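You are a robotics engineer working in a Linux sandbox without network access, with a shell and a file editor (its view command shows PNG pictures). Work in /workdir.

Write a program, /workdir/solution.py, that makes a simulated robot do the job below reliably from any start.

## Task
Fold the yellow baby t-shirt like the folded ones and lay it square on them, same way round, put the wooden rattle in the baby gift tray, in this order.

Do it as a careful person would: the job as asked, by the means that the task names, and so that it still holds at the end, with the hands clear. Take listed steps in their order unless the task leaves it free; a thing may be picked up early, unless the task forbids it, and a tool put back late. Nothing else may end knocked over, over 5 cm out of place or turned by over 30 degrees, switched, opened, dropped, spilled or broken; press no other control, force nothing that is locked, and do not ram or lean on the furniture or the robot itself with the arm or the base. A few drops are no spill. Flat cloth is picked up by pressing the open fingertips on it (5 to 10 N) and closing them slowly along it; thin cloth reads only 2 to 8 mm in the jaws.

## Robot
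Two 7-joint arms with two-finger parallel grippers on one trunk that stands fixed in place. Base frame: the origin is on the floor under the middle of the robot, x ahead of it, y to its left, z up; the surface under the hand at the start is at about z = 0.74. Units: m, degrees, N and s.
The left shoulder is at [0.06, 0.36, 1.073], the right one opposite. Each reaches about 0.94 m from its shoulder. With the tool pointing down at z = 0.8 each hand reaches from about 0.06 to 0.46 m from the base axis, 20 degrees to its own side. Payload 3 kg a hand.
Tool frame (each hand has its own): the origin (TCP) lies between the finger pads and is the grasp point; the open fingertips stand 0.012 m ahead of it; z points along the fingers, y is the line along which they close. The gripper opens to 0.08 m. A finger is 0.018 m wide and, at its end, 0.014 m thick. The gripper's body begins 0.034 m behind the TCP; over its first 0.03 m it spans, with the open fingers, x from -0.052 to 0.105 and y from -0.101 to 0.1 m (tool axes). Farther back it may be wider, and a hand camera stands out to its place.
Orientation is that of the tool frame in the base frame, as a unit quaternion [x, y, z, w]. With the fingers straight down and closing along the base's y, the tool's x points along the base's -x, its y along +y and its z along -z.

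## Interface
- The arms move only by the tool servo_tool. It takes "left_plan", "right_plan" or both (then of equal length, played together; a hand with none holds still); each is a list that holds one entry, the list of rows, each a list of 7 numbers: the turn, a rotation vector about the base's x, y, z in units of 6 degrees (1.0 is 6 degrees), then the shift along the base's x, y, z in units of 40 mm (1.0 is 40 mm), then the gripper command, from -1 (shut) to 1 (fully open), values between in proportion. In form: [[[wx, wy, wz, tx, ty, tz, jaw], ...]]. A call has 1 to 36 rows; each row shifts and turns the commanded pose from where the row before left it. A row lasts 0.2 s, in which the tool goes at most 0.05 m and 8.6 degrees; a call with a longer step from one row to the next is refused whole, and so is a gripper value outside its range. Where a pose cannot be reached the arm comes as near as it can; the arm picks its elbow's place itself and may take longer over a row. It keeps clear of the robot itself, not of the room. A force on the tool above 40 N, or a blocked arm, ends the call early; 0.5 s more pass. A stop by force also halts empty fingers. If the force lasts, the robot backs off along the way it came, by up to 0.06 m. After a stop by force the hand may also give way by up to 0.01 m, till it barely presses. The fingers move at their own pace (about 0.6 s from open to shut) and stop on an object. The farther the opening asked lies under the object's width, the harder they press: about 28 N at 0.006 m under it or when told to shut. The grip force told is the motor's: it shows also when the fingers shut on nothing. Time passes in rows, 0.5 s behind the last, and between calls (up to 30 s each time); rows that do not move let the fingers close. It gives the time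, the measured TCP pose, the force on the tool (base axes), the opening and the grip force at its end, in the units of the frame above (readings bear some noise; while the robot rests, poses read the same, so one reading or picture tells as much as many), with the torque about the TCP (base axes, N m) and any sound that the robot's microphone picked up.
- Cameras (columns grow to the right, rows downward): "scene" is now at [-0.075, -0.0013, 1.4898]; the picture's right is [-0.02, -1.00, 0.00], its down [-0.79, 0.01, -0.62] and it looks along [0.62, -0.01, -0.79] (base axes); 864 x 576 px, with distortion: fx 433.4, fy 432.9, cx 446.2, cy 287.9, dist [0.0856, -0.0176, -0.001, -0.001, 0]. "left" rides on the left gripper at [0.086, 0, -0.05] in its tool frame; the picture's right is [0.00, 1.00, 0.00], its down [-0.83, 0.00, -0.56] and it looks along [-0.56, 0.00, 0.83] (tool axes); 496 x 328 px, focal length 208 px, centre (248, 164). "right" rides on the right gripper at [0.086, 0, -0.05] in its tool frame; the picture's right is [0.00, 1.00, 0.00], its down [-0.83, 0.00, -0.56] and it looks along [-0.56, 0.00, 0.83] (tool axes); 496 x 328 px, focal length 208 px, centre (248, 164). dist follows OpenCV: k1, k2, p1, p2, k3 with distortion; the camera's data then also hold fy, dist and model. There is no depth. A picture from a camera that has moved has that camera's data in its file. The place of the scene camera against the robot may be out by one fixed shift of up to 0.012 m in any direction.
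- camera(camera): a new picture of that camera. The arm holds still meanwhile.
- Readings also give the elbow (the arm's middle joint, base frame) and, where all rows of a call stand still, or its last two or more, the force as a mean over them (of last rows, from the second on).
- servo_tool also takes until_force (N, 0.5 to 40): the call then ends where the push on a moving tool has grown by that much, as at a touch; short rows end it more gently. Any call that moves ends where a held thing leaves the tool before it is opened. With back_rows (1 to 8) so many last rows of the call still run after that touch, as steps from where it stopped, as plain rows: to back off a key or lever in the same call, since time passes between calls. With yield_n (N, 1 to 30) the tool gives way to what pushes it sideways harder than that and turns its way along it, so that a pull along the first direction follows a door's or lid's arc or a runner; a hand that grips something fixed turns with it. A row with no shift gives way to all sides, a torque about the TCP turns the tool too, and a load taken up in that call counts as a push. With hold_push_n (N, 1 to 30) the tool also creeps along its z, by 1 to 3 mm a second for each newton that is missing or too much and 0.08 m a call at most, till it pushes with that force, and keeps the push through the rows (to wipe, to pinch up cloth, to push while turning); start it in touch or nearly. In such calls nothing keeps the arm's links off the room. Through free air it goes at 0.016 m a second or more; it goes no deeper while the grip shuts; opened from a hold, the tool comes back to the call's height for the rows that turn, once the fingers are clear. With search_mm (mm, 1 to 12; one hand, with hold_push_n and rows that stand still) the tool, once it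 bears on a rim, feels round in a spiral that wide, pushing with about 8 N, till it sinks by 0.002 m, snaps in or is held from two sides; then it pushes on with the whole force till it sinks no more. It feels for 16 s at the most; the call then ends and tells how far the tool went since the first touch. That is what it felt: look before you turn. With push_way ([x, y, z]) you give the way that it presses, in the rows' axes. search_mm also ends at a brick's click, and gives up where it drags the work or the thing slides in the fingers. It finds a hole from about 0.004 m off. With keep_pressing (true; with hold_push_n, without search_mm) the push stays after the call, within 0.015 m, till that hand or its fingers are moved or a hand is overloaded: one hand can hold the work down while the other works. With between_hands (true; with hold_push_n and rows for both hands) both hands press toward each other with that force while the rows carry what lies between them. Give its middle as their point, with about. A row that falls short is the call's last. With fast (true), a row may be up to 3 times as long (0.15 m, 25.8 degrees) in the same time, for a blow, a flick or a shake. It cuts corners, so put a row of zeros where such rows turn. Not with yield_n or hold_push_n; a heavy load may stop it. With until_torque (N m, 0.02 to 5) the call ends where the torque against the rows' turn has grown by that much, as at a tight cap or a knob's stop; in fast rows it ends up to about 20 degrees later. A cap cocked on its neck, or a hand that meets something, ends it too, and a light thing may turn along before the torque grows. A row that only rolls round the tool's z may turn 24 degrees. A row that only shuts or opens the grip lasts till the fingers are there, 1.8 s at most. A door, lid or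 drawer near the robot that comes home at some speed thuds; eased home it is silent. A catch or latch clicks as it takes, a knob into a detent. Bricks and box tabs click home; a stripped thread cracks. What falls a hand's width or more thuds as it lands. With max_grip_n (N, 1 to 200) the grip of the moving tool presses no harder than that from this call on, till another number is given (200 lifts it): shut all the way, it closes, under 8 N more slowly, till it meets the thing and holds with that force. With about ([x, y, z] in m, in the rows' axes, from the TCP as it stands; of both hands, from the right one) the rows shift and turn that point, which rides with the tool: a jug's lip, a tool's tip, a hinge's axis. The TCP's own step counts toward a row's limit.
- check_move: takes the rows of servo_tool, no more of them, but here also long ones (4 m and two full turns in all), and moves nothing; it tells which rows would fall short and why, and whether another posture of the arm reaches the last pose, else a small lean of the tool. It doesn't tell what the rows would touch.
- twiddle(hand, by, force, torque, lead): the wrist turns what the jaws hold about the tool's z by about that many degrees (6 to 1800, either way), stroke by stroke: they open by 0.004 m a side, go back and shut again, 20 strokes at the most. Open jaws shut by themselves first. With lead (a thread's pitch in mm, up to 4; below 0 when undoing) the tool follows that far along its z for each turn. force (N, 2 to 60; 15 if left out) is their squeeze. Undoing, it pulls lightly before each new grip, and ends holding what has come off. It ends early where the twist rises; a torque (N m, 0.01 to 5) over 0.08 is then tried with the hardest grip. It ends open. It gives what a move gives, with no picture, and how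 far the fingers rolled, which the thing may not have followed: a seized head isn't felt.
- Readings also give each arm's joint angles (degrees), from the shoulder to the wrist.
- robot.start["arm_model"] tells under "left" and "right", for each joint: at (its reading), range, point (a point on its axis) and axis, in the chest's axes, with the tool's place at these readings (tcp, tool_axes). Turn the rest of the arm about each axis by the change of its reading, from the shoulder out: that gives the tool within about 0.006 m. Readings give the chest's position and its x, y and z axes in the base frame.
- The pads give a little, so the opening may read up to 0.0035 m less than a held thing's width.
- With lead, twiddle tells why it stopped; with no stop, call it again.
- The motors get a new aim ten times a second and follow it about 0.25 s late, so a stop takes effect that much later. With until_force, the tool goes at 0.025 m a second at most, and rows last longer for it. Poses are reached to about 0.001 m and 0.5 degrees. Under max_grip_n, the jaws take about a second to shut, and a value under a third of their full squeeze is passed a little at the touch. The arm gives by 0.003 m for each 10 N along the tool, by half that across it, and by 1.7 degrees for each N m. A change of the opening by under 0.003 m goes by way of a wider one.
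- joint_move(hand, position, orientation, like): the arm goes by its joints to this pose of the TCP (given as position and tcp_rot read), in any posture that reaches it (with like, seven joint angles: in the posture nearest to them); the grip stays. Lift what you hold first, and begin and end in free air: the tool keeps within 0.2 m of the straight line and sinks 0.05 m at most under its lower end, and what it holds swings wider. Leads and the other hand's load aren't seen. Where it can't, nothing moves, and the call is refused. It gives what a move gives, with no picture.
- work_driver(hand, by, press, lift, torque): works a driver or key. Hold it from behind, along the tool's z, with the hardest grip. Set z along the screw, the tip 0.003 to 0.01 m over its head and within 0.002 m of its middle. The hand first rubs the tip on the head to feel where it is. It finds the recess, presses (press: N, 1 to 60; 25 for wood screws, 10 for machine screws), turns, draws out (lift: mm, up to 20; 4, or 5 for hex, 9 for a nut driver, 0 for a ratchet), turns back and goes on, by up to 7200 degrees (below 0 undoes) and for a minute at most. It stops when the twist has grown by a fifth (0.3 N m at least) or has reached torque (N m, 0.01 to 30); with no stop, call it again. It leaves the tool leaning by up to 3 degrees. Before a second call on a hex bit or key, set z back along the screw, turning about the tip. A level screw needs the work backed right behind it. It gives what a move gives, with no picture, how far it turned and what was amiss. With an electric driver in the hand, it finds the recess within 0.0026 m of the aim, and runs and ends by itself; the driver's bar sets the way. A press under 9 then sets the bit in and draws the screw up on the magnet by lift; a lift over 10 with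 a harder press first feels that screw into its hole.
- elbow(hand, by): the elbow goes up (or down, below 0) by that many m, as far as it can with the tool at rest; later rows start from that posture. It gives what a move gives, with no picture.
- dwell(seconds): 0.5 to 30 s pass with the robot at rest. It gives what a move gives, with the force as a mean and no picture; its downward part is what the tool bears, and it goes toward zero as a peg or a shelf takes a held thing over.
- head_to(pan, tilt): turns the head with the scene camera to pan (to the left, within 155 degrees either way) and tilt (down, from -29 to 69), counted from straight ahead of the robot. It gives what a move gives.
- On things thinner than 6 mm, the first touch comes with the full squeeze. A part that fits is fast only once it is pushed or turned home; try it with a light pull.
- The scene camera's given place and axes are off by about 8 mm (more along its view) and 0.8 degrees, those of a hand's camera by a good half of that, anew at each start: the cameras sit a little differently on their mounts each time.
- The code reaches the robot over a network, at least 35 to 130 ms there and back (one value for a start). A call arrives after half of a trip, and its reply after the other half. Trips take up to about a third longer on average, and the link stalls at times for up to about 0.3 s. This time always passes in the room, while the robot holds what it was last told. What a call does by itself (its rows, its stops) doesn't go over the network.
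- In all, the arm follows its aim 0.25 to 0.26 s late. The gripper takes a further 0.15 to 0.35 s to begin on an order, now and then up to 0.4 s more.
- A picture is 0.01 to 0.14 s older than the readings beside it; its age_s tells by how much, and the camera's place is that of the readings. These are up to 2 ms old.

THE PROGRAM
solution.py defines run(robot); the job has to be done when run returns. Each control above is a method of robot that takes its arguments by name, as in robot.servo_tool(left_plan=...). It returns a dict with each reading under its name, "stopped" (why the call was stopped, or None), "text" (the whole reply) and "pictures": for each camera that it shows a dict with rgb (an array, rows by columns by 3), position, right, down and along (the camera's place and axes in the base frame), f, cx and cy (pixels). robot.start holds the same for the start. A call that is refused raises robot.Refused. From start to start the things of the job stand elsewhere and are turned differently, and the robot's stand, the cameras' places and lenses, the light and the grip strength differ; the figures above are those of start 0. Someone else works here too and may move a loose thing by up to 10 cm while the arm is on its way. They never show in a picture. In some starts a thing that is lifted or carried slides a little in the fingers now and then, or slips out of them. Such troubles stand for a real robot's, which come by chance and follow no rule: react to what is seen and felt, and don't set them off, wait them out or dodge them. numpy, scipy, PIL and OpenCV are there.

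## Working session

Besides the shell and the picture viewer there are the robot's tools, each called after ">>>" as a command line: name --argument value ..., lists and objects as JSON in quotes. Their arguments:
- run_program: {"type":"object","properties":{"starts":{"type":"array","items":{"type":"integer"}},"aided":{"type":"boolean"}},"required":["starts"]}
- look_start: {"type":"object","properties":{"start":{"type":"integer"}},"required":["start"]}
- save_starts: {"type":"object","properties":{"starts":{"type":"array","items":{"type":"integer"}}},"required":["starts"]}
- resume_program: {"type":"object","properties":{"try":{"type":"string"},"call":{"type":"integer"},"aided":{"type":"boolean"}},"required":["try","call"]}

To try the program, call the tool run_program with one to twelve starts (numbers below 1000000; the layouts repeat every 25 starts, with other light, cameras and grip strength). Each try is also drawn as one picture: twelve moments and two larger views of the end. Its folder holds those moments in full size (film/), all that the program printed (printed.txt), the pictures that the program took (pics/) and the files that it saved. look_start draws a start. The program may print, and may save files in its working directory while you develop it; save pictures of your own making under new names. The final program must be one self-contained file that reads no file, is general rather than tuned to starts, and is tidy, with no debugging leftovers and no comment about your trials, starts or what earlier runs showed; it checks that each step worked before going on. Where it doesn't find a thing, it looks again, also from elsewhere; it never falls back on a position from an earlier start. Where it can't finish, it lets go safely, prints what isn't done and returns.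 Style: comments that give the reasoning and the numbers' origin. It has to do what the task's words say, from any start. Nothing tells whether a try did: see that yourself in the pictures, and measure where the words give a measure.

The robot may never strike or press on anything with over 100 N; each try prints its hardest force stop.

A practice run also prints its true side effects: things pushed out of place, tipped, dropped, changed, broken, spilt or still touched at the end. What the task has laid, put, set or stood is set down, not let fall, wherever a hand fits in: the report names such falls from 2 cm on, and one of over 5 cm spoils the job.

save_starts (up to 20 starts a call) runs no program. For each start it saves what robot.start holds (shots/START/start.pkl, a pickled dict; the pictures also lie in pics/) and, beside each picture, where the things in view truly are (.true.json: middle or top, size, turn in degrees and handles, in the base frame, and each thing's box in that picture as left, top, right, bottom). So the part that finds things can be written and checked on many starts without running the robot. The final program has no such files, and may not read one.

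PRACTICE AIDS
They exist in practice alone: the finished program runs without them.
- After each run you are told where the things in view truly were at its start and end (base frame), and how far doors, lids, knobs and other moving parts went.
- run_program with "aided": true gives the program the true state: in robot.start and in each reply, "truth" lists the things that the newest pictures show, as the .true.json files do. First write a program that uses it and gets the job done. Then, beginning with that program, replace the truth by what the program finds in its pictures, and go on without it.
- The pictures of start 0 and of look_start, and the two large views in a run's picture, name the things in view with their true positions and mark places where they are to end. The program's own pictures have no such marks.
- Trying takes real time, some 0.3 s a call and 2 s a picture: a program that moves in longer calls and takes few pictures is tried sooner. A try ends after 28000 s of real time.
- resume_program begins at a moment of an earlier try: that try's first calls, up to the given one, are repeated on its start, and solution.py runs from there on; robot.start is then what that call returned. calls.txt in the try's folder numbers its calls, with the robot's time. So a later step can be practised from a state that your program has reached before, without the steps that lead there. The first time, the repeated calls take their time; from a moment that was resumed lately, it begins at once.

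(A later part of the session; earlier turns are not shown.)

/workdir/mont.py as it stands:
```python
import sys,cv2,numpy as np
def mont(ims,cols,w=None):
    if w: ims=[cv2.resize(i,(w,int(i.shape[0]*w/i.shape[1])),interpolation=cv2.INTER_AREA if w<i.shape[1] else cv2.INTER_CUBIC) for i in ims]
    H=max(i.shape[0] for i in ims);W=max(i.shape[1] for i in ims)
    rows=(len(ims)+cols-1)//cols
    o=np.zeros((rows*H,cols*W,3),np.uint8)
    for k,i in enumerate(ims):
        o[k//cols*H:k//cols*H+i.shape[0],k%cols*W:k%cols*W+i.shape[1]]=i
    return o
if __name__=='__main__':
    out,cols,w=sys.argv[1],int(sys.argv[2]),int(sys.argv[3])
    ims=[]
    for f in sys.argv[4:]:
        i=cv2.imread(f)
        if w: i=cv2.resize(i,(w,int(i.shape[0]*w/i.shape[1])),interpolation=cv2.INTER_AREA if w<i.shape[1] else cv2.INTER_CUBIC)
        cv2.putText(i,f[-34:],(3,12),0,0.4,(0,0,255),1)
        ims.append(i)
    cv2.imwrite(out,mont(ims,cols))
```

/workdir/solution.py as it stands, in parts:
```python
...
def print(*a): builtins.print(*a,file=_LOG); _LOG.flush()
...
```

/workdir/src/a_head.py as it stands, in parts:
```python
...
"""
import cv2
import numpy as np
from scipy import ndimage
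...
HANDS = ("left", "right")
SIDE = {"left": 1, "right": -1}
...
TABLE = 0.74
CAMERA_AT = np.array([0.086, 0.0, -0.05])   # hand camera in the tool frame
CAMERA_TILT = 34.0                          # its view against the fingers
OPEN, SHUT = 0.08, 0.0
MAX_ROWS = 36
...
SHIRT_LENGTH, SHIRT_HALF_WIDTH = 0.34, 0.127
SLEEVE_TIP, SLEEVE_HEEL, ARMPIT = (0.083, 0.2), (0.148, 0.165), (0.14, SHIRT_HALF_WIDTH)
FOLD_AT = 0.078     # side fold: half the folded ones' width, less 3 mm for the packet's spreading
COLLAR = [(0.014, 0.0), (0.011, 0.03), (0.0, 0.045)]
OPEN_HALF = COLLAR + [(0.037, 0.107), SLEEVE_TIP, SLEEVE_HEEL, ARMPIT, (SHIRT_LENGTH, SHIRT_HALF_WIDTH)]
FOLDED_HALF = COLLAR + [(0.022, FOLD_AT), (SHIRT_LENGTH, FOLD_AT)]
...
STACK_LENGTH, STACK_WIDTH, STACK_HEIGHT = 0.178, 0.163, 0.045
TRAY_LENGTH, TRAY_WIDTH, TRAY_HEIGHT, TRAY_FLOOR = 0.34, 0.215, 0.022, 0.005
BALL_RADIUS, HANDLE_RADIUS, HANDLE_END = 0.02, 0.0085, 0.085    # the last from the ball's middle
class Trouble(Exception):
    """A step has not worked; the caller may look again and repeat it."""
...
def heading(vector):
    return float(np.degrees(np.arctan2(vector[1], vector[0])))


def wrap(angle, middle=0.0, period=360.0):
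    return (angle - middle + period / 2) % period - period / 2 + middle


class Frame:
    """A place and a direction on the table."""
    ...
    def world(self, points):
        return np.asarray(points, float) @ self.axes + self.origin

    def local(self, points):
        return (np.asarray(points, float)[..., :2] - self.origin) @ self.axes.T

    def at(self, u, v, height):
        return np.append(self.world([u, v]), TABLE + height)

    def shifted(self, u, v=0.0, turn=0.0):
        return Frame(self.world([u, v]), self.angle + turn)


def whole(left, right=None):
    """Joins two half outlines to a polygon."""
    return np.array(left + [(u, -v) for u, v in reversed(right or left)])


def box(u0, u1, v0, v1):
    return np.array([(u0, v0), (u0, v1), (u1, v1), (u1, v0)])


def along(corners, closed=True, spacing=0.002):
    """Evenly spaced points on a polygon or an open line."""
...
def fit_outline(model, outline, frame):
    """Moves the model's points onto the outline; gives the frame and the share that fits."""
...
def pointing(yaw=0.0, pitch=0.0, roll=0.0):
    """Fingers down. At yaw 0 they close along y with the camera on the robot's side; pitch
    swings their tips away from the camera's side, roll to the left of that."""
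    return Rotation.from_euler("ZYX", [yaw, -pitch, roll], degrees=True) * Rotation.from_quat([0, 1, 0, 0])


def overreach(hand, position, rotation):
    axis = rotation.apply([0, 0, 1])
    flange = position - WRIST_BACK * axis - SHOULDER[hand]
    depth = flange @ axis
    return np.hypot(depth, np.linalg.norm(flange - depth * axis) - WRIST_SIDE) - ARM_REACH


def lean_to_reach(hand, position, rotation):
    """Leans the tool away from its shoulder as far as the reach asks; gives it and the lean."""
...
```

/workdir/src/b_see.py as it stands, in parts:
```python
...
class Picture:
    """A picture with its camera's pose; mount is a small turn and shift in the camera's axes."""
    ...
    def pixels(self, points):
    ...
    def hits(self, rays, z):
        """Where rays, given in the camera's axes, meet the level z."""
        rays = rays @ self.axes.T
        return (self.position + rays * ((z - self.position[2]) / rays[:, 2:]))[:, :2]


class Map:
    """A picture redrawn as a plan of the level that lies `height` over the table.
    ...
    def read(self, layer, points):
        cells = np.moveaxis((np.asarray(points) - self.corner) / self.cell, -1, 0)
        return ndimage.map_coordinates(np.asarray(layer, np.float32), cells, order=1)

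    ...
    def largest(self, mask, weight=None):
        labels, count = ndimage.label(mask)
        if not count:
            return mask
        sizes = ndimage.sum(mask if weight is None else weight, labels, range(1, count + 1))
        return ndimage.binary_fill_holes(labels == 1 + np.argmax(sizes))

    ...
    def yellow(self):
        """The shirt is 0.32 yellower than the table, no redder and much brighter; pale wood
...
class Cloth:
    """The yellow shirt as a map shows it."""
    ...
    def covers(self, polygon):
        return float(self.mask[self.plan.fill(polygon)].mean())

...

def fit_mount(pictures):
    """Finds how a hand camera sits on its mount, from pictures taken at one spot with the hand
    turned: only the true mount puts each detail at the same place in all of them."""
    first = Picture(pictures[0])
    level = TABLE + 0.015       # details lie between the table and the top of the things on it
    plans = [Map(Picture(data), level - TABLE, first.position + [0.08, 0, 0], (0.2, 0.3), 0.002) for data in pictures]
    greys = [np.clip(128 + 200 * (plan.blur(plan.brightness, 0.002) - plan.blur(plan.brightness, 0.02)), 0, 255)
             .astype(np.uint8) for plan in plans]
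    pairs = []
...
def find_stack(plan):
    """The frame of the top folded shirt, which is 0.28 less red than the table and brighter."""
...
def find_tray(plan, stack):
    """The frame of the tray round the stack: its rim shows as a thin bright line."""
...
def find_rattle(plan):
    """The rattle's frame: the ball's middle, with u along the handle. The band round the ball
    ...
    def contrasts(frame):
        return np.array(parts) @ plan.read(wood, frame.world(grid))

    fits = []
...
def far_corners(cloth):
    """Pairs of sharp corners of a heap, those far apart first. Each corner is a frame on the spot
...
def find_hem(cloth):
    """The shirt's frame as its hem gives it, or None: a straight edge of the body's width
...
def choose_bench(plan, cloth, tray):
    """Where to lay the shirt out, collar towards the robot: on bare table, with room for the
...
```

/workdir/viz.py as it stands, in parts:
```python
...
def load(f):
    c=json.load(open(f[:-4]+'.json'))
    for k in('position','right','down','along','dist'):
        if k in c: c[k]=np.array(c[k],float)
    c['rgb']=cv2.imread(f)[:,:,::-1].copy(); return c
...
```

```bash
cd /workdir; python3 - <<'E'
s=open('src/b_see.py').read()
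s=s.replace('''        return np.array(parts) @ plan.read(wood, frame.world(grid))
''','''        # The handle slopes down to the table, so the map shows its end nearer to the camera.
        points, eye = frame.world(grid), plan.picture.position
        sunk = (BALL_RADIUS - HANDLE_RADIUS) * np.maximum(grid[:, :1], 0) / HANDLE_END
        return np.array(parts) @ plan.read(wood, points + (eye[:2] - points) * sunk / (eye[2] - TABLE))
''')
open('src/b_see.py','w').write(s)
s=open('src/a_head.py').read()
s=s.replace('import cv2\n','from collections import namedtuple\n\nimport cv2\n').replace("FOLD_AT = 0.078     # side fold: half the folded ones' width, less 3 mm","FOLD_AT = 0.076     # side fold: half the folded ones' width, less 5 mm")
open('src/a_head.py','w').write(s)
E
cat > src/c_move.py <<'E'
# -------------------------------------------------------------------------------- moving

# What is left out stays as it is. step is the way a row (0.2 s) goes at most, rows their least number.
Goal = namedtuple("Goal", "position rotation opening step rows", defaults=(None, None, None, 0.04, 1))


class Arms:
    """Moves the hands along legs, each a dict of Goals by hand, and keeps the latest readings."""

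    def __init__(self, robot):
        self.robot, self.reading = robot, robot.start
        self.opening = dict.fromkeys(HANDS, OPEN)

    def call(self, control, **arguments):
        try:
            reply = getattr(self.robot, control)(**arguments)
        except self.robot.Refused as refusal:
            raise Trouble(f"{control} was refused: {refusal}") from None
        if "left_position" in reply:
            self.reading = reply
        return reply

    def position(self, hand):
        return np.array(self.reading[hand + "_position"])

    def rotation(self, hand):
        return Rotation.from_quat(self.reading[hand + "_tcp_rot"])

    def width(self, hand):
        return self.reading[hand + "_grip_width"]

    def holds(self, hand):
        """Empty jaws read 0, and a single layer of cloth over 0.001."""
        return self.opening[hand] == SHUT and self.width(hand) > 0.0008

    def move(self, *legs, **options):
        hands = [hand for hand in HANDS if any(hand in leg for leg in legs)]
        now = {hand: Goal(self.position(hand), self.rotation(hand), self.opening[hand]) for hand in hands}
        rows = {hand: [] for hand in hands}
        for leg in legs:
            changes, count = {}, 1
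            for hand in hands:
                last, asked = now[hand], leg.get(hand, Goal())
                goal = Goal(*(old if new is None else new for old, new in zip(last, asked)))
                if asked.position is not None:
                    goal = goal._replace(rotation=lean_to_reach(hand, goal.position, goal.rotation)[0])
                turn = (goal.rotation * last.rotation.inv()).as_rotvec(degrees=True)
                shift = goal.position - last.position
                count = max(count, goal.rows, np.linalg.norm(shift) / goal.step, np.linalg.norm(turn) / 7.5)
                now[hand], changes[hand] = goal, np.append(turn / 6, shift / 0.04)
            count = int(np.ceil(count))
            for hand in hands:
                rows[hand] += [(changes[hand] / count).tolist() + [2 * now[hand].opening / OPEN - 1]] * count
        for first in range(0, len(rows[hands[0]]), MAX_ROWS):
            held = [hand for hand in hands if self.holds(hand)]
            plans = {hand: rows[hand][first:first + MAX_ROWS] for hand in hands}
            reply = self.call("servo_tool", **{hand + "_plan": [plans[hand]] for hand in hands}, **options)
            for hand in hands:
                self.opening[hand] = (plans[hand][-1][6] + 1) * OPEN / 2
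            if any(self.opening[hand] == SHUT and not self.holds(hand) for hand in held):
                raise Trouble("a hand has lost its hold")
            if reply["stopped"] and "as was asked" in reply["stopped"]:
                return True
            if reply["stopped"]:
                raise Trouble(reply["stopped"])
        if "hold_push_n" not in options:
            for hand in hands:
                if np.linalg.norm(self.position(hand) - now[hand].position) > 0.02:
                    raise Trouble(f"the {hand} hand has not got to its goal")
        return False

    def lift(self, hands, height):
        """Straight up, for those that are lower."""
        leg = {hand: Goal(np.append(self.position(hand)[:2], TABLE + height))
               for hand in hands if self.position(hand)[2] < TABLE + height - 0.02}
        if leg:
            self.move(leg)

    def park(self, *hands):
        """Takes empty hands up and out to the side, out of the cameras' and each other's way."""
        hands = hands or HANDS
        spots = {hand: np.array([0.45, 0.5 * SIDE[hand], TABLE + 0.3]) for hand in hands}
        away = [hand for hand in hands if np.linalg.norm(self.position(hand) - spots[hand]) > 0.02]
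        if away:
            self.lift(away, 0.16)
            self.move({hand: Goal((self.position(hand) * 2 + spots[hand]) / 3) for hand in away},
                      {hand: Goal(spots[hand], pointing(), OPEN) for hand in away})
        for hand in hands:
            if abs(self.reading[hand + "_joint angles"][2]) > 60:       # the elbow has swung round
                self.call("joint_move", hand=hand, position=spots[hand].tolist(),
                          orientation=pointing().as_quat().tolist(), like=[0, -20, 0, 148, 0, 52, 0])

    def let_go(self):
        """Lowers what is still held till it lies, opens the hands and takes them away."""
        for hand in HANDS:
            if self.holds(hand) and self.position(hand)[2] > TABLE + 0.1:
                self.move({hand: Goal(np.append(self.position(hand)[:2], TABLE + 0.1), step=0.03)
                           for hand in HANDS if self.holds(hand)})
            if self.holds(hand):
                self.move({hand: Goal(np.append(self.position(hand)[:2], TABLE + 0.02), step=0.005)}, until_force=3)
        self.move({hand: Goal(opening=max(self.width(hand) + 0.012, 0.03) if self.width(hand) < 0.06 else OPEN, rows=3)
                   for hand in HANDS})
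        self.park()


E
cat > src/d_job.py <<'E'
# ------------------------------------------------------------------------------- the job

class Job:
    def __init__(self, robot):
        self.arms = Arms(robot)
        self.mounts = {camera: np.zeros(6) for camera in HANDS + ("scene",)}
        self.stack = self.tray = self.bench = None

    # ---- Looking.

    def picture(self, camera):
        return Picture(self.arms.call("camera", camera=camera)["pictures"][camera], self.mounts[camera])

    def overview(self, height):
        return Map(self.picture("scene"), height, (0.56, 0.0), (0.44, 0.7), 0.002)

    @staticmethod
    def camera_over(place, height, rotation):
        return Goal(np.append(place[:2], TABLE + height) - rotation.apply(CAMERA_AT), rotation, OPEN)

    def from_above(self, hand, place, yaw=0.0):
        """A hand's picture from 0.4 m over a place, which takes in the whole shirt. The camera
        looks straight down where the arm's reach allows, else ahead from nearer by."""
        self.arms.park(*(other for other in HANDS if other != hand))
        for slant in range(0, 41, 5):
            spot = Frame(place, yaw).world([-0.4 * np.tan(np.radians(slant / 2)), 0])
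            goal = self.camera_over(spot, 0.4, pointing(yaw, slant - CAMERA_TILT))
            if overreach(hand, goal.position, goal.rotation) < 0:
                break
        self.arms.lift([hand], 0.12)
        self.arms.move({hand: goal}, {hand: Goal()})
        return self.picture(hand)

    def see_cloth(self, place, height=0.008):
        # 0.035 ahead of the middle, where the fingers hide none of it.
        picture = self.from_above("right", np.asarray(place) + (0.035, 0))
        return Cloth(Map(picture, height, place, 0.3))

    def see_stack(self):
        self.arms.park()
        rough = find_stack(self.overview(STACK_HEIGHT))
        picture = self.from_above("left", rough.origin)
        self.stack = find_stack(Map(picture, STACK_HEIGHT - 0.005, rough.origin, 0.25))
        self.tray = find_tray(Map(picture, TRAY_HEIGHT, self.stack.origin, 0.3), self.stack)

    def survey(self):
        """Calibrates the hand cameras, and finds the tray and the room to work in."""
        pictures = {hand: [] for hand in HANDS}
        self.arms.lift(HANDS, 0.25)
        for yaw, slant in ((0, 0), (60, 0), (-60, 0), (0, 30)):
            self.arms.move({hand: self.camera_over((0.45, 0.28 * SIDE[hand]), 0.4, pointing(yaw, slant - CAMERA_TILT))
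                            for hand in HANDS}, {"left": Goal()})
            for hand in HANDS:
                pictures[hand].append(self.picture(hand).data)
        for hand in HANDS:
            self.mounts[hand] = fit_mount(pictures[hand])
        self.arms.call("head_to", pan=-3, tilt=52)
        self.see_stack()
        self.arms.park()
        plan = self.overview(0)
        self.bench = choose_bench(plan, Cloth(plan), self.tray)

    # ---- Handling cloth.

    def pinch(self, spots, opening, height=0.023):
        """Pinches cloth at (place, rotation) by hand. Bare table stops the TCP 0.012 over it, so
        the last centimetre is gone by force."""
        def over(level, step):
            return {hand: Goal(np.append(place, TABLE + level), rotation, opening, step)
                    for hand, (place, rotation) in spots.items()}

        if len(spots) == 2:     # turn the hands while they are still well apart
            self.arms.move({hand: goal._replace(position=goal.position + (-0.03, 0.12 * SIDE[hand], 0))
                            for hand, goal in over(height + 0.16, 0.04).items()})
        self.arms.move(over(height + 0.1, 0.04))
        self.arms.move(over(height + 0.04, 0.04), over(height + 0.012, 0.015))
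        self.arms.move(over(height, 0.015))
        still = {hand: Goal(rows=2) for hand in spots}
        self.arms.move(still, {hand: Goal(opening=SHUT) for hand in spots}, still, hold_push_n=8)
        if not all(self.arms.holds(hand) for hand in spots):
            raise Trouble("the fingers have not caught the cloth")

    def spread(self, place):
        """Takes the heap by its two farthest corners, stretches it and draws it out on the table."""
        plans = [Map(self.from_above("right", place + (shift, 0)), 0.006, place, 0.3) for shift in (0.04, -0.08)]
        # Only what is yellow from both sides lies low; high folds shift with the view.
        cloth = Cloth(plans[0], plans[0].largest(plans[0].yellow() & plans[1].yellow()))
        corners = far_corners(cloth)[0]
        spots = {}
        for hand, corner in corners.items():
            inward = np.sign(corner.local(cloth.points.mean(0)))
            # An open finger reaches 0.034 from the TCP, and has to miss the tray's rim.
            while np.all(np.abs(self.tray.local(corner.world([0, -0.034 * inward[1]])))
                         < (TRAY_LENGTH / 2 + 0.008, TRAY_WIDTH / 2 + 0.008)):
                corner = corner.shifted(0, 0.002 * inward[1])
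            spots[hand] = corner.origin, pointing(corner.angle, 8 * inward[0])
        self.pinch(spots, 0.04)

        middle = (spots["left"][0] + spots["right"][0]) / 2

        def raised(left, right, step):
            return {hand: Goal(np.append(middle + 1.15 * (spots[hand][0] - middle), TABLE + height),
                               pointing(corners[hand].angle), step=step) for hand, height in zip(HANDS, (left, right))}

        def abreast(u, half, height, step=0.03):
            return {hand: Goal(self.bench.at(u, SIDE[hand] * half, height),
                               pointing(self.bench.angle - 15 - 15 * SIDE[hand], 0, -5 * SIDE[hand]), step=step) for hand in HANDS}

        # Lifted slack and lopsided, whatever lies across the line between the hands slides off it.
        self.arms.move(raised(0.08, 0.11, 0.02), raised(0.23, 0.39, 0.03), abreast(0.22, 0.135, 0.36))
        self.arms.move(abreast(0.22, 0.21, 0.36, 0.005), until_force=3)
        half = np.linalg.norm(self.arms.position("left") - self.arms.position("right")) / 2 - 0.008
        self.arms.move(abreast(0.3, half, 0.29), abreast(0.26, half, 0.24), abreast(0.06, half, 0.06),
                       abreast(0.03, half, 0.03, 0.02))
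        self.arms.move({hand: Goal(opening=0.04, rows=2) for hand in HANDS}, abreast(0.03, half, 0.16))

    def lay_out(self, cloth, hem):
        """Takes the hem's corners and lays the shirt flat on the bench, its collar towards the robot."""
        spots = {}
        yaw = wrap(hem.angle, 0, 180)
        for hand in HANDS:
            side = SIDE[hand] if abs(wrap(hem.angle)) < 90 else -SIDE[hand]
            inside = hem.shifted(SHIRT_LENGTH - 0.025, side * (SHIRT_HALF_WIDTH - 0.025))
            u, v = cloth.edge(inside), cloth.edge(inside.shifted(0, 0, 90 * side))
            # Closing across the side seam takes both layers; at the open hem it would take one.
            spots[hand] = inside.world([u - 0.012, side * (v - 0.008)]), pointing(yaw, 6, -4 * SIDE[hand])
        self.pinch(spots, 0.04)

        def line(u, height, step=0.035, half=SHIRT_HALF_WIDTH - 0.004):
            return {hand: Goal(self.bench.at(u, SIDE[hand] * half, height),
                               pointing(self.bench.angle, 0, -8 * SIDE[hand]), step=step) for hand in HANDS}

        self.arms.move({hand: Goal(self.arms.position(hand) + (0, 0, 0.045), step=0.02) for hand in HANDS},
                       line(0.2, 0.26), line(0.24, 0.38), line(0.33, 0.37))
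        for _ in range(6):
            # Lifted sleeves droop to the side that lay below and would be caught under it again.
            # Laid on the other side in between, they come down on top and fall open.
            self.arms.move(line(0.32, 0.33), line(0.27, 0.27), line(0.04, 0.1))
            self.arms.move(line(0.06, 0.21), line(0.06, 0.36), line(-0.02, 0.38))
            self.arms.move(line(-0.03, 0.34), line(0.02, 0.28), line(0.26, 0.06), line(0.32, 0.035, 0.02))
            if self.lies_open(Cloth(self.overview(0.005))):
                break
            self.arms.move(line(0.3, 0.21), line(0.3, 0.36), line(0.33, 0.37))
        else:
            raise Trouble("the shirt does not fall open")
        slack = SHIRT_HALF_WIDTH - 0.007        # or the stretched hem snaps back when it is let go
        self.arms.move(line(0.324, 0.023, half=slack), {hand: Goal(opening=0.03, rows=2) for hand in HANDS},
                       line(0.328, 0.06, half=slack), line(0.31, 0.16, half=slack))

    def lies_open(self, cloth):
        model = along(whole(OPEN_HALF))
        frame, _ = fit_outline(model[model[:, 0] < 0.26], cloth.outline, self.bench)    # hands hide the hem
        sleeve = np.array([(0.062, 0.155), SLEEVE_TIP, SLEEVE_HEEL, (0.143, 0.14)])
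        parts = [sleeve, sleeve * (1, -1), box(0.02, 0.06, -0.05, 0.05)]
        self.cover = [cloth.covers(frame.world(part)) for part in parts], self.bench.local(frame.origin)
        return abs(self.bench.local(frame.origin)[0]) < 0.035 and all(cloth.covers(frame.world(part)) > 0.7 for part in parts)

    def see_shirt(self, frame, folded):
        """The laid out shirt and its frame, with the given hands' sides folded in."""
        cloth = self.see_cloth(frame.world([SHIRT_LENGTH / 2, 0]))
        shape = whole(*(FOLDED_HALF if hand in folded else OPEN_HALF for hand in HANDS))
        return cloth, fit_outline(along(shape), cloth.outline, frame)[0]

    def fold_side(self, hand, cloth, frame):
        """Carries a cuff to its mirror image in the fold line; the whole side turns over with it."""
        side = SIDE[hand]
        cuff = np.subtract(SLEEVE_HEEL, SLEEVE_TIP)
        slant = -heading(cuff)
        sleeve = frame.shifted(*(SLEEVE_TIP + cuff / 2) * (1, side), side * (90 - slant)).shifted(-0.05)
        edge = cloth.edge(sleeve)
        start, held = frame.local(sleeve.world([[edge - 0.006, 0], [edge - 0.021, 0]]))
        end = np.array([held[0] - 0.004, side * (2 * FOLD_AT + 0.004) - held[1]])
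        self.arms.park(*(other for other in HANDS if other != hand))
        self.pinch({hand: (frame.world(start), pointing(frame.angle - side * slant))}, 0.03)

        def way(share, height, opening=None, step=0.02):
            turned = min(share, 1)
            return {hand: Goal(frame.at(*(start + share * (end - start)), height),
                               pointing(frame.angle + side * slant * (2 * turned - 1), 0, 22 * side * turned), opening, step)}

        self.arms.move(way(0.08, 0.04), way(0.3, 0.068), way(0.55, 0.07), way(0.85, 0.045), way(1, 0.029))
        self.arms.move({hand: Goal(opening=0.02, rows=2)}, way(1.2, 0.033, step=0.012), way(1.2, 0.14, step=0.04))

    @staticmethod
    def pair(frame, u, height, step=0.025, half=0.063, opening=None, lean=0.0):
        """Both hands side by side, closing along u. Back to back, with their cameras outward and
        leaning apart, they come near enough to each other for the folded shirt's width."""
        return {hand: Goal(frame.at(u, SIDE[hand] * half, height),
                           pointing(frame.angle - 90 * SIDE[hand], 11, SIDE[hand] * lean), opening, step) for hand in HANDS}

    def pinch_end(self, cloth, frame, u, height):
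        """Pinches both corners of the far end, which lies about at u. Gives the frame of that end."""
        inside = frame.shifted(u - 0.03)
        left, right = (cloth.edge(inside.shifted(0, 0, turn)) for turn in (90, -90))
        inside, half = inside.shifted(0, (left - right) / 2), np.clip((left + right) / 2 - 0.012, 0.06, 0.085)
        ends = {hand: cloth.edge(inside.shifted(0, SIDE[hand] * (half - 0.006))) for hand in HANDS}
        goals = {hand: self.pair(inside, ends[hand] - 0.007, 0, half=half)[hand] for hand in HANDS}
        self.pinch({hand: (goal.position[:2], goal.rotation) for hand, goal in goals.items()}, 0.032, height)
        return inside.shifted(np.mean(list(ends.values()))), half

    def fold_up(self, cloth, frame):
        """Brings the hem to the collar."""
        hem, half = self.pinch_end(cloth, frame, SHIRT_LENGTH, 0.023)
        # High enough to pass over the sleeves, and ending with a pull that takes up the slack.
        self.arms.move(self.pair(hem, -0.025, 0.05, half=half), self.pair(frame, 0.26, 0.11), self.pair(frame, 0.16, 0.115),
                       self.pair(frame, 0.06, 0.06), self.pair(frame, 0.025, 0.032))
        self.arms.move({hand: Goal(opening=0.02, rows=2) for hand in HANDS}, self.pair(frame, 0.0, 0.037, 0.012),
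                       self.pair(frame, 0.01, 0.16, 0.04, 0.08))

    def carry(self, frame):
        """Lifts the packet by its fold, which holds all its layers, and draws it onto the stack
        collar first, so that the side that lay below comes to lie on top."""
        self.see_stack()
        cloth = self.see_cloth(frame.world([0.09, 0]), 0.015)
        frame, _ = fit_outline(along([(0.04, 0.078), (0.17, 0.078), (0.17, -0.078), (0.04, -0.078)], closed=False), cloth.outline, frame)
        fold, half = self.pinch_end(cloth, frame, 0.17, 0.027)

        def pair(frame, u, height, step=0.025):
            return self.pair(frame, u, height, step, half)

        self.arms.move(pair(fold, -0.025, 0.06), pair(fold, -0.11, 0.18), pair(fold, -0.11, 0.27), pair(self.stack, 0.09, 0.27))
        self.arms.move(pair(self.stack, 0.085, 0.22), pair(self.stack, 0.045, 0.18), pair(self.stack, -0.04, 0.1),
                       pair(self.stack, -0.066, 0.072, 0.015))
        self.arms.move({hand: Goal(opening=0.03, rows=2) for hand in HANDS}, pair(self.stack, -0.08, 0.082, 0.01),
                       pair(self.stack, -0.08, 0.16))

    def shirt(self):
        place = Cloth(self.overview(0.01)).middle
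        for _ in range(3):
            cloth = self.see_cloth(place)
            hem = find_hem(cloth)
            if hem:
                break
            self.spread(cloth.middle)
            place = self.bench.world([0.13, 0])
        else:
            raise Trouble("the shirt's hem does not come to light")
        self.lay_out(cloth, hem)
        frame, folded = self.bench, []
        for hand in ("right", "left"):
            cloth, frame = self.see_shirt(frame, folded)
            self.fold_side(hand, cloth, frame)
            folded.append(hand)
        cloth, frame = self.see_shirt(frame, folded)
        self.fold_up(cloth, frame)
        self.carry(frame)
        self.from_above("left", self.stack.origin)

    # ---- The rattle.

    def rattle(self):
        hand = "left"
        self.arms.park()
        rattle = find_rattle(self.overview(BALL_RADIUS))
        for height in (0.16, 0.08):
            yaw = wrap(rattle.angle, -45, 180)
            self.arms.move({hand: Goal(rattle.at(0.036, 0, height), pointing(yaw), OPEN)}, {hand: Goal()})
            rattle = find_rattle(Map(self.picture(hand), BALL_RADIUS, rattle.origin, 0.2))
        yaw = wrap(rattle.angle, yaw, 180)
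        self.arms.move({hand: Goal(rattle.at(0.036, 0, 0.045), pointing(yaw), 0.045, 0.02)})
        self.arms.move({hand: Goal(rattle.at(0.036, 0, 0.021), pointing(yaw), step=0.005)}, until_force=4)
        self.arms.move({hand: Goal(opening=SHUT)}, {hand: Goal(rows=2)})
        if not 0.01 < self.arms.width(hand) < 0.045:
            raise Trouble("the fingers have not caught the rattle")
        free = -np.sign(self.tray.local(self.stack.origin)[0])
        turn = wrap(self.tray.angle + 90, -90, 180) - yaw
        spot = Frame(self.tray.world([free * 0.125, 0]), rattle.angle + turn)
        self.arms.move({hand: Goal(rattle.at(0.036, 0, 0.14), step=0.03)},
                       {hand: Goal(spot.at(0, 0, 0.14), pointing(yaw + turn), step=0.03)},
                       {hand: Goal(spot.at(0, 0, 0.05), step=0.02)})
        self.arms.move({hand: Goal(spot.at(0, 0, TRAY_FLOOR + 0.016), step=0.004)}, until_force=3)
        self.arms.move({hand: Goal(opening=self.arms.width(hand) + 0.014, rows=3)}, {hand: Goal(spot.at(0, 0, 0.16), step=0.02)})
        self.from_above("left", self.tray.origin)
        self.arms.park()


def run(robot):
    job = Job(robot)
    try:
        job.survey()
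        job.shirt()
        job.rattle()
    except Trouble as trouble:
        print("Not done:", trouble)
        job.arms.let_go()
E
cat > src/z_dev.py <<'E'


# ======== development wrapper
import pickle, time, traceback, functools
np.set_printoptions(precision=3, suppress=True, linewidth=200)
_LOG = open('log.txt', 'w'); _PICS = []; _STK = []
def log(*a): print(*a, file=_LOG); _LOG.flush()
Frame.__repr__ = lambda s: 'F(%.3f,%.3f,%.1f)' % (*s.origin, s.angle)
_call = Arms.call; _N = [0]
def call(s, control, **k):
    r = _call(s, control, **k); _N[0] += 1
    for l in r['text'].split('\n'):
        if not l.startswith(('left_', 'right_', 'time', 'chest', 'head pan', 'taken', 'left joints', 'right joints', 'stops so far', 'stopped in')) and 'as was asked' not in l: log('  TXT', _N[0], l[:300])
    if control == 'camera':
        _PICS.append(dict(n=_N[0], cam=k['camera'], tag='/'.join(_STK), data=r['pictures'][k['camera']], truth=r.get('truth'), mount=_J[0].mounts[k['camera']]))
    elif 'left_position' in r:
        log('   .', _N[0], 't', r['time'], '/'.join(_STK[-2:]), *[f"| {h[0]} {np.array(r[h+'_position'])} F{r[h+'_wrist_force']} w{r[h+'_grip_width']} g{r[h+'_grasp_force']} q{np.round(r[h+'_joint angles']).astype(int).tolist()}" for h in HANDS if h + '_plan' in k])
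    return r
Arms.call = call; _J = []
_init = Job.__init__
def init(s, robot): _init(s, robot); _J.append(s)
Job.__init__ = init
_tinit = Trouble.__init__
def tinit(s, *a): Exception.__init__(s, *a); log('TROUBLE', _N[0], '/'.join(_STK), *a)
Trouble.__init__ = tinit
def traced(name, f):
    def g(s, *a, **k):
        _STK.append(name)
        if name not in ('pinch', 'see_shirt', 'lies_open', 'see_stack'): log('>', _N[0], name, *[x for x in a if isinstance(x, (Frame, str))])
        try:
            r = f(s, *a, **k)
            if name == 'survey': log('  bench', s.bench, 'stack', s.stack, 'tray', s.tray)
            if name == 'lies_open': log('  open', r, getattr(s, 'cover', ''))
            return r
        finally:
            _STK.pop()
            if name == 'pinch': log('  pinched', _N[0], *[(h[0], s.arms.position(h).round(4).tolist()[2], s.arms.width(h), s.arms.reading[h + '_grasp_force']) for h in a[0]])
    return g
for _n in 'survey pinch spread lay_out lies_open see_shirt see_stack fold_side fold_up carry rattle'.split():
    if hasattr(Job, _n): setattr(Job, _n, traced(_n, getattr(Job, _n)))
_run = run
def run(robot):
    t0 = time.time()
    try: _run(robot)
    except Exception: log(traceback.format_exc())
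    finally:
        log('END', _N[0], 'real', round(time.time() - t0))
        for p in _PICS: p['data'] = dict(p['data'], rgb=cv2.imencode('.png', np.asarray(p['data']['rgb']))[1])
        pickle.dump(dict(pics=_PICS, job={k: (v.origin, v.angle) if isinstance(v, Frame) else v for k, v in vars(_J[0]).items() if k in ('mounts', 'stack', 'tray', 'bench')}), open('pics.pkl', 'wb'))
E
cat > mk.sh <<'E'
cd /workdir; cat src/a_head.py src/b_see.py src/c_move.py src/d_job.py > sol.py; cat sol.py "$@" > solution.py; python3 -c "import ast;ast.parse(open('solution.py').read())"
E
cat > rep.py <<'E'
import sys,glob,pickle,re
from sol import *
from mont import mont
def loadrun(d):
    D=pickle.load(open(d+'/pics.pkl','rb'))
    for p in D['pics']: p['data']['rgb']=cv2.imdecode(p['data']['rgb'],1); p['P']=Picture(p['data'],p['mount'])
    return D
def orth(P,cen,half,h,N):
    g=np.linspace(half,-half,N); X,Y=np.meshgrid(cen[0]+g,cen[1]+g,indexing='ij'); x,y=P.pixels(np.dstack([X,Y,X*0+TABLE+h]))
    return cv2.remap(P.data['rgb'],x.astype('f'),y.astype('f'),cv2.INTER_CUBIC)[:,:,::-1].copy()
def dirs(r):
    if r=='-': r=sorted(glob.glob('runs/*'))[-1][5:8]
    return sorted(glob.glob(f'runs/{r}*'),key=lambda d:int(d.split('start')[1]))
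if __name__=='__main__':
    rows=[];N=int(sys.argv[2]) if len(sys.argv)>2 else 220
    pat=sys.argv[3] if len(sys.argv)>3 else None
    for d in dirs(sys.argv[1]):
        if len(sys.argv)>4 and d.split('start')[1] not in sys.argv[4].split(','): continue
        D=loadrun(d); ims=[]
        for p in D['pics']:
            P=p['P']
            if pat:
                if not re.search(pat,p['tag']+':'+p['cam']): continue
            elif p['cam']=='scene' or re.search('survey|spread|see_stack|pinch',p['tag']) or P.position[2]<1.05: continue
            if p['cam']=='scene': im=orth(P,Frame(*D['job']['bench']).world([0.17,0]),0.26,0.005,N)
            elif p['cam']=='left' and P.position[2]>1.05:
                st=Frame(*D['job']['stack']); c=st.world([-0.04,0]); im=orth(P,c,0.2,0.055,N)
                q=(c+0.2-st.world(box(-0.089,0.089,-0.0815,0.0815)))/0.4*(N-1)
                for a in q: cv2.circle(im,(int(a[1]+.5),int(a[0]+.5)),2,(0,0,255),-1)
            else: im=orth(P,P.position[:2]*0.5+0.5*P.hits(np.array([[0,0,1.]]),TABLE)[0]-[0.035,0],0.22,0.008,N)
            im=np.clip(im*(110/np.median(im[...,1])),0,255).astype(np.uint8)
            cv2.putText(im,'%s #%d %s'%(d.split('start')[1],p['n'],p['tag'][-14:]),(2,12),0,0.4,(255,255,255),1); ims.append(im)
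        C=1980//N
        if ims: rows.append(mont(ims,C))
    cv2.imwrite('v/c.jpg',np.vstack(rows))
E
cat > lg.sh <<'E'
cd /workdir; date; r=${1:-$(ls runs | tail -1 | cut -c1-3)}; for d in $(ls -dv runs/${r}*); do echo "== $d: $(cat $d/printed.txt | head -5)"; grep -v '^   \.' $d/log.txt | grep -Ev "${EX:-^NOTHING}" | cut -c1-${CUT:-220}; done
E
bash mk.sh src/z_dev.py; python3 - <<'E'
from sol import *
import pickle,json,time
for s in range(15):
    st=pickle.load(open(f'shots/{s}/start.pkl','rb')); P=Picture(st['pictures']['scene']); t0=time.time()
    ov=lambda h:Map(P,h,(0.56,0),(0.44,0.7),0.002)
    T=json.load(open(f'shots/{s}/pics/000_scene.true.json'))['things']; f=lambda n:[t for t in T if n in t['name']][0]
    k=find_stack(ov(0.045)); tray=Frame(f('gift')['centre'],f('gift')['yaw']+90); plan=ov(0); c=Cloth(plan); b=choose_bench(plan,c,tray)
    try: r=find_rattle(ov(0.02)); R=Frame(f('rattle')['centre'],f('rattle')['yaw']+180); rr=(R.local(r.origin).round(3),round(wrap(r.angle-R.angle)))
    except Trouble: rr=None
    print(s,(k.origin-f('folded')['centre'][:2]).round(3),round(k.angle-90-f('folded')['yaw']),round(c.area,3),'bench',b.origin.round(3),b.angle,'lean',lean_to_reach('left',b.at(0.34,0.063,0.015),pointing(b.angle-90,11))[1],rr,round(time.time()-t0,1))
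E
```

```text
0 [0.003 0.   ] -3 0.027 bench [ 0.325 -0.185] 1.5 lean 0 (array([-0.033, -0.018]), 0) 0.3
1 [-0.012 -0.004] -4 0.028 bench [ 0.395 -0.209] 15.0 lean 0 (array([-0.027,  0.   ]), 2) 0.2Traceback (most recent call last):
  File "<stdin>", line 7, in <module>
  File "/workdir/sol.py", line 307, in find_stack
    raise Trouble("the folded shirts are not in view")
sol.Trouble: the folded shirts are not in view
```

```bash
cd /workdir; ls; wc -l src/*; cat mk.sh lg.sh; cat src/a_head.py
```

```text
both.sh
e1.py
e10.py
e11.py
e12.py
e13.py
e14.py
e15.py
e16.py
e17.py
e18.py
e19.py
e2.py
e20.py
e3.py
e4.py
e5.py
e6.py
e7.py
e8.py
e9.py
last.sh
lg.sh
lib0.py
mk.sh
mont.py
pics
rep.py
runs
see.py
shots
sol.py
solution.py
src
start0
t1.py
t2.py
t3.py
t4.py
t5.py
top.py
v
viz.py
  138 src/a_head.py
  302 src/b_see.py
  105 src/c_move.py
  285 src/d_job.py
   49 src/z_dev.py
  879 total
cd /workdir; cat src/a_head.py src/b_see.py src/c_move.py src/d_job.py > sol.py; cat sol.py "$@" > solution.py; python3 -c "import ast;ast.parse(open('solution.py').read())"
cd /workdir; date; r=${1:-$(ls runs | tail -1 | cut -c1-3)}; for d in $(ls -dv runs/${r}*); do echo "== $d: $(cat $d/printed.txt | head -5)"; grep -v '^   \.' $d/log.txt | grep -Ev "${EX:-^NOTHING}" | cut -c1-${CUT:-220}; done
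"""Fold the yellow t-shirt, lay it on the folded ones, then put the rattle in the tray.

The shirt is spread by the two corners that stick out farthest, taken by its hem and laid
face down. Its sides are folded in by the sleeves, its hem is brought up to the collar, and
the packet is carried by its fold and laid on the stack, which turns it front up.
Units are m, degrees and N, in the base frame unless said otherwise.
"""
from collections import namedtuple

import cv2
import numpy as np
from scipy import ndimage
from scipy.optimize import least_squares
from scipy.spatial import cKDTree
from scipy.spatial.transform import Rotation

# ---- The robot, from its description.
HANDS = ("left", "right")
SIDE = {"left": 1, "right": -1}
SHOULDER = {hand: np.array([0.06, 0.36 * SIDE[hand], 1.073]) for hand in HANDS}
TABLE = 0.74
CAMERA_AT = np.array([0.086, 0.0, -0.05])   # hand camera in the tool frame
CAMERA_TILT = 34.0                          # its view against the fingers
OPEN, SHUT = 0.08, 0.0
MAX_ROWS = 36
# From arm_model: the wrist's centre lies 0.207 behind the TCP and 0.088 to the side, and upper
# arm and forearm add up to 0.72, of which 0.69 can be used without stretching the elbow.
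WRIST_BACK, WRIST_SIDE, ARM_REACH = 0.207, 0.088, 0.69

# ---- The things, measured from above. A shirt's own frame has u running from the collar to
# the hem and v to the left of that; each outline is given as its left half.
SHIRT_LENGTH, SHIRT_HALF_WIDTH = 0.34, 0.127
SLEEVE_TIP, SLEEVE_HEEL, ARMPIT = (0.083, 0.2), (0.148, 0.165), (0.14, SHIRT_HALF_WIDTH)
FOLD_AT = 0.076     # side fold: half the folded ones' width, less 5 mm for the packet's spreading
COLLAR = [(0.014, 0.0), (0.011, 0.03), (0.0, 0.045)]
OPEN_HALF = COLLAR + [(0.037, 0.107), SLEEVE_TIP, SLEEVE_HEEL, ARMPIT, (SHIRT_LENGTH, SHIRT_HALF_WIDTH)]
FOLDED_HALF = COLLAR + [(0.022, FOLD_AT), (SHIRT_LENGTH, FOLD_AT)]
# The stack's frame lies in its middle, with u towards the collar.
STACK_HALF = [(0.078, 0.0), (0.086, 0.043), (0.068, 0.076), (0.045, 0.081), (-0.07, 0.071), (-0.086, 0.055)]
STACK_LENGTH, STACK_WIDTH, STACK_HEIGHT = 0.178, 0.163, 0.045
TRAY_LENGTH, TRAY_WIDTH, TRAY_HEIGHT, TRAY_FLOOR = 0.34, 0.215, 0.022, 0.005
BALL_RADIUS, HANDLE_RADIUS, HANDLE_END = 0.02, 0.0085, 0.085    # the last from the ball's middle


class Trouble(Exception):
    """A step has not worked; the caller may look again and repeat it."""


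# ------------------------------------------------------------------------------ geometry

def unit(vector):
    return vector / (np.linalg.norm(vector, axis=-1, keepdims=True) + 1e-12)


def heading(vector):
    return float(np.degrees(np.arctan2(vector[1], vector[0])))


def wrap(angle, middle=0.0, period=360.0):
    return (angle - middle + period / 2) % period - period / 2 + middle


class Frame:
    """A place and a direction on the table."""

    def __init__(self, origin, angle):
        self.origin, self.angle = np.array(origin[:2], float), float(angle)
        c, s = np.cos(np.radians(angle)), np.sin(np.radians(angle))
        self.axes = np.array([[c, s], [-s, c]])

    def world(self, points):
        return np.asarray(points, float) @ self.axes + self.origin

    def local(self, points):
        return (np.asarray(points, float)[..., :2] - self.origin) @ self.axes.T

    def at(self, u, v, height):
        return np.append(self.world([u, v]), TABLE + height)

    def shifted(self, u, v=0.0, turn=0.0):
        return Frame(self.world([u, v]), self.angle + turn)


def whole(left, right=None):
    """Joins two half outlines to a polygon."""
    return np.array(left + [(u, -v) for u, v in reversed(right or left)])


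def box(u0, u1, v0, v1):
    return np.array([(u0, v0), (u0, v1), (u1, v1), (u1, v0)])


def along(corners, closed=True, spacing=0.002):
    """Evenly spaced points on a polygon or an open line."""
    corners = np.asarray(corners, float)
    if closed:
        corners = np.vstack([corners, corners[:1]])
    run = np.append(0, np.cumsum(np.linalg.norm(np.diff(corners, axis=0), axis=1)))
    at = np.arange(0, run[-1], spacing)
    return np.column_stack([np.interp(at, run, corners[:, k]) for k in (0, 1)])


def fit_outline(model, outline, frame):
    """Moves the model's points onto the outline; gives the frame and the share that fits."""
    tree = cKDTree(outline)
    for tolerance in np.geomspace(0.03, 0.004, 30):
        gap, index = tree.query(frame.world(model))
        weight = 1 / (1 + (gap / tolerance) ** 2) ** 2
        middle, target = np.average(model, 0, weight), np.average(outline[index], 0, weight)
        moment = ((model - middle) * weight[:, None]).T @ (outline[index] - target)
        angle = heading([np.trace(moment), moment[0, 1] - moment[1, 0]])
        frame = Frame(target, angle).shifted(*-middle)
    return frame, float(np.mean(tree.query(frame.world(model))[0] < 0.008))


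def pointing(yaw=0.0, pitch=0.0, roll=0.0):
    """Fingers down. At yaw 0 they close along y with the camera on the robot's side; pitch
    swings their tips away from the camera's side, roll to the left of that."""
    return Rotation.from_euler("ZYX", [yaw, -pitch, roll], degrees=True) * Rotation.from_quat([0, 1, 0, 0])


def overreach(hand, position, rotation):
    axis = rotation.apply([0, 0, 1])
    flange = position - WRIST_BACK * axis - SHOULDER[hand]
    depth = flange @ axis
    return np.hypot(depth, np.linalg.norm(flange - depth * axis) - WRIST_SIDE) - ARM_REACH


def lean_to_reach(hand, position, rotation):
    """Leans the tool away from its shoulder as far as the reach asks; gives it and the lean."""
    axis = unit(np.cross(position - SHOULDER[hand], [0, 0, 1]))
    for lean in range(31):
        leant = Rotation.from_rotvec(axis * lean, degrees=True) * rotation
        if overreach(hand, position, leant) <= 0:
            break
    return leant, lean
```

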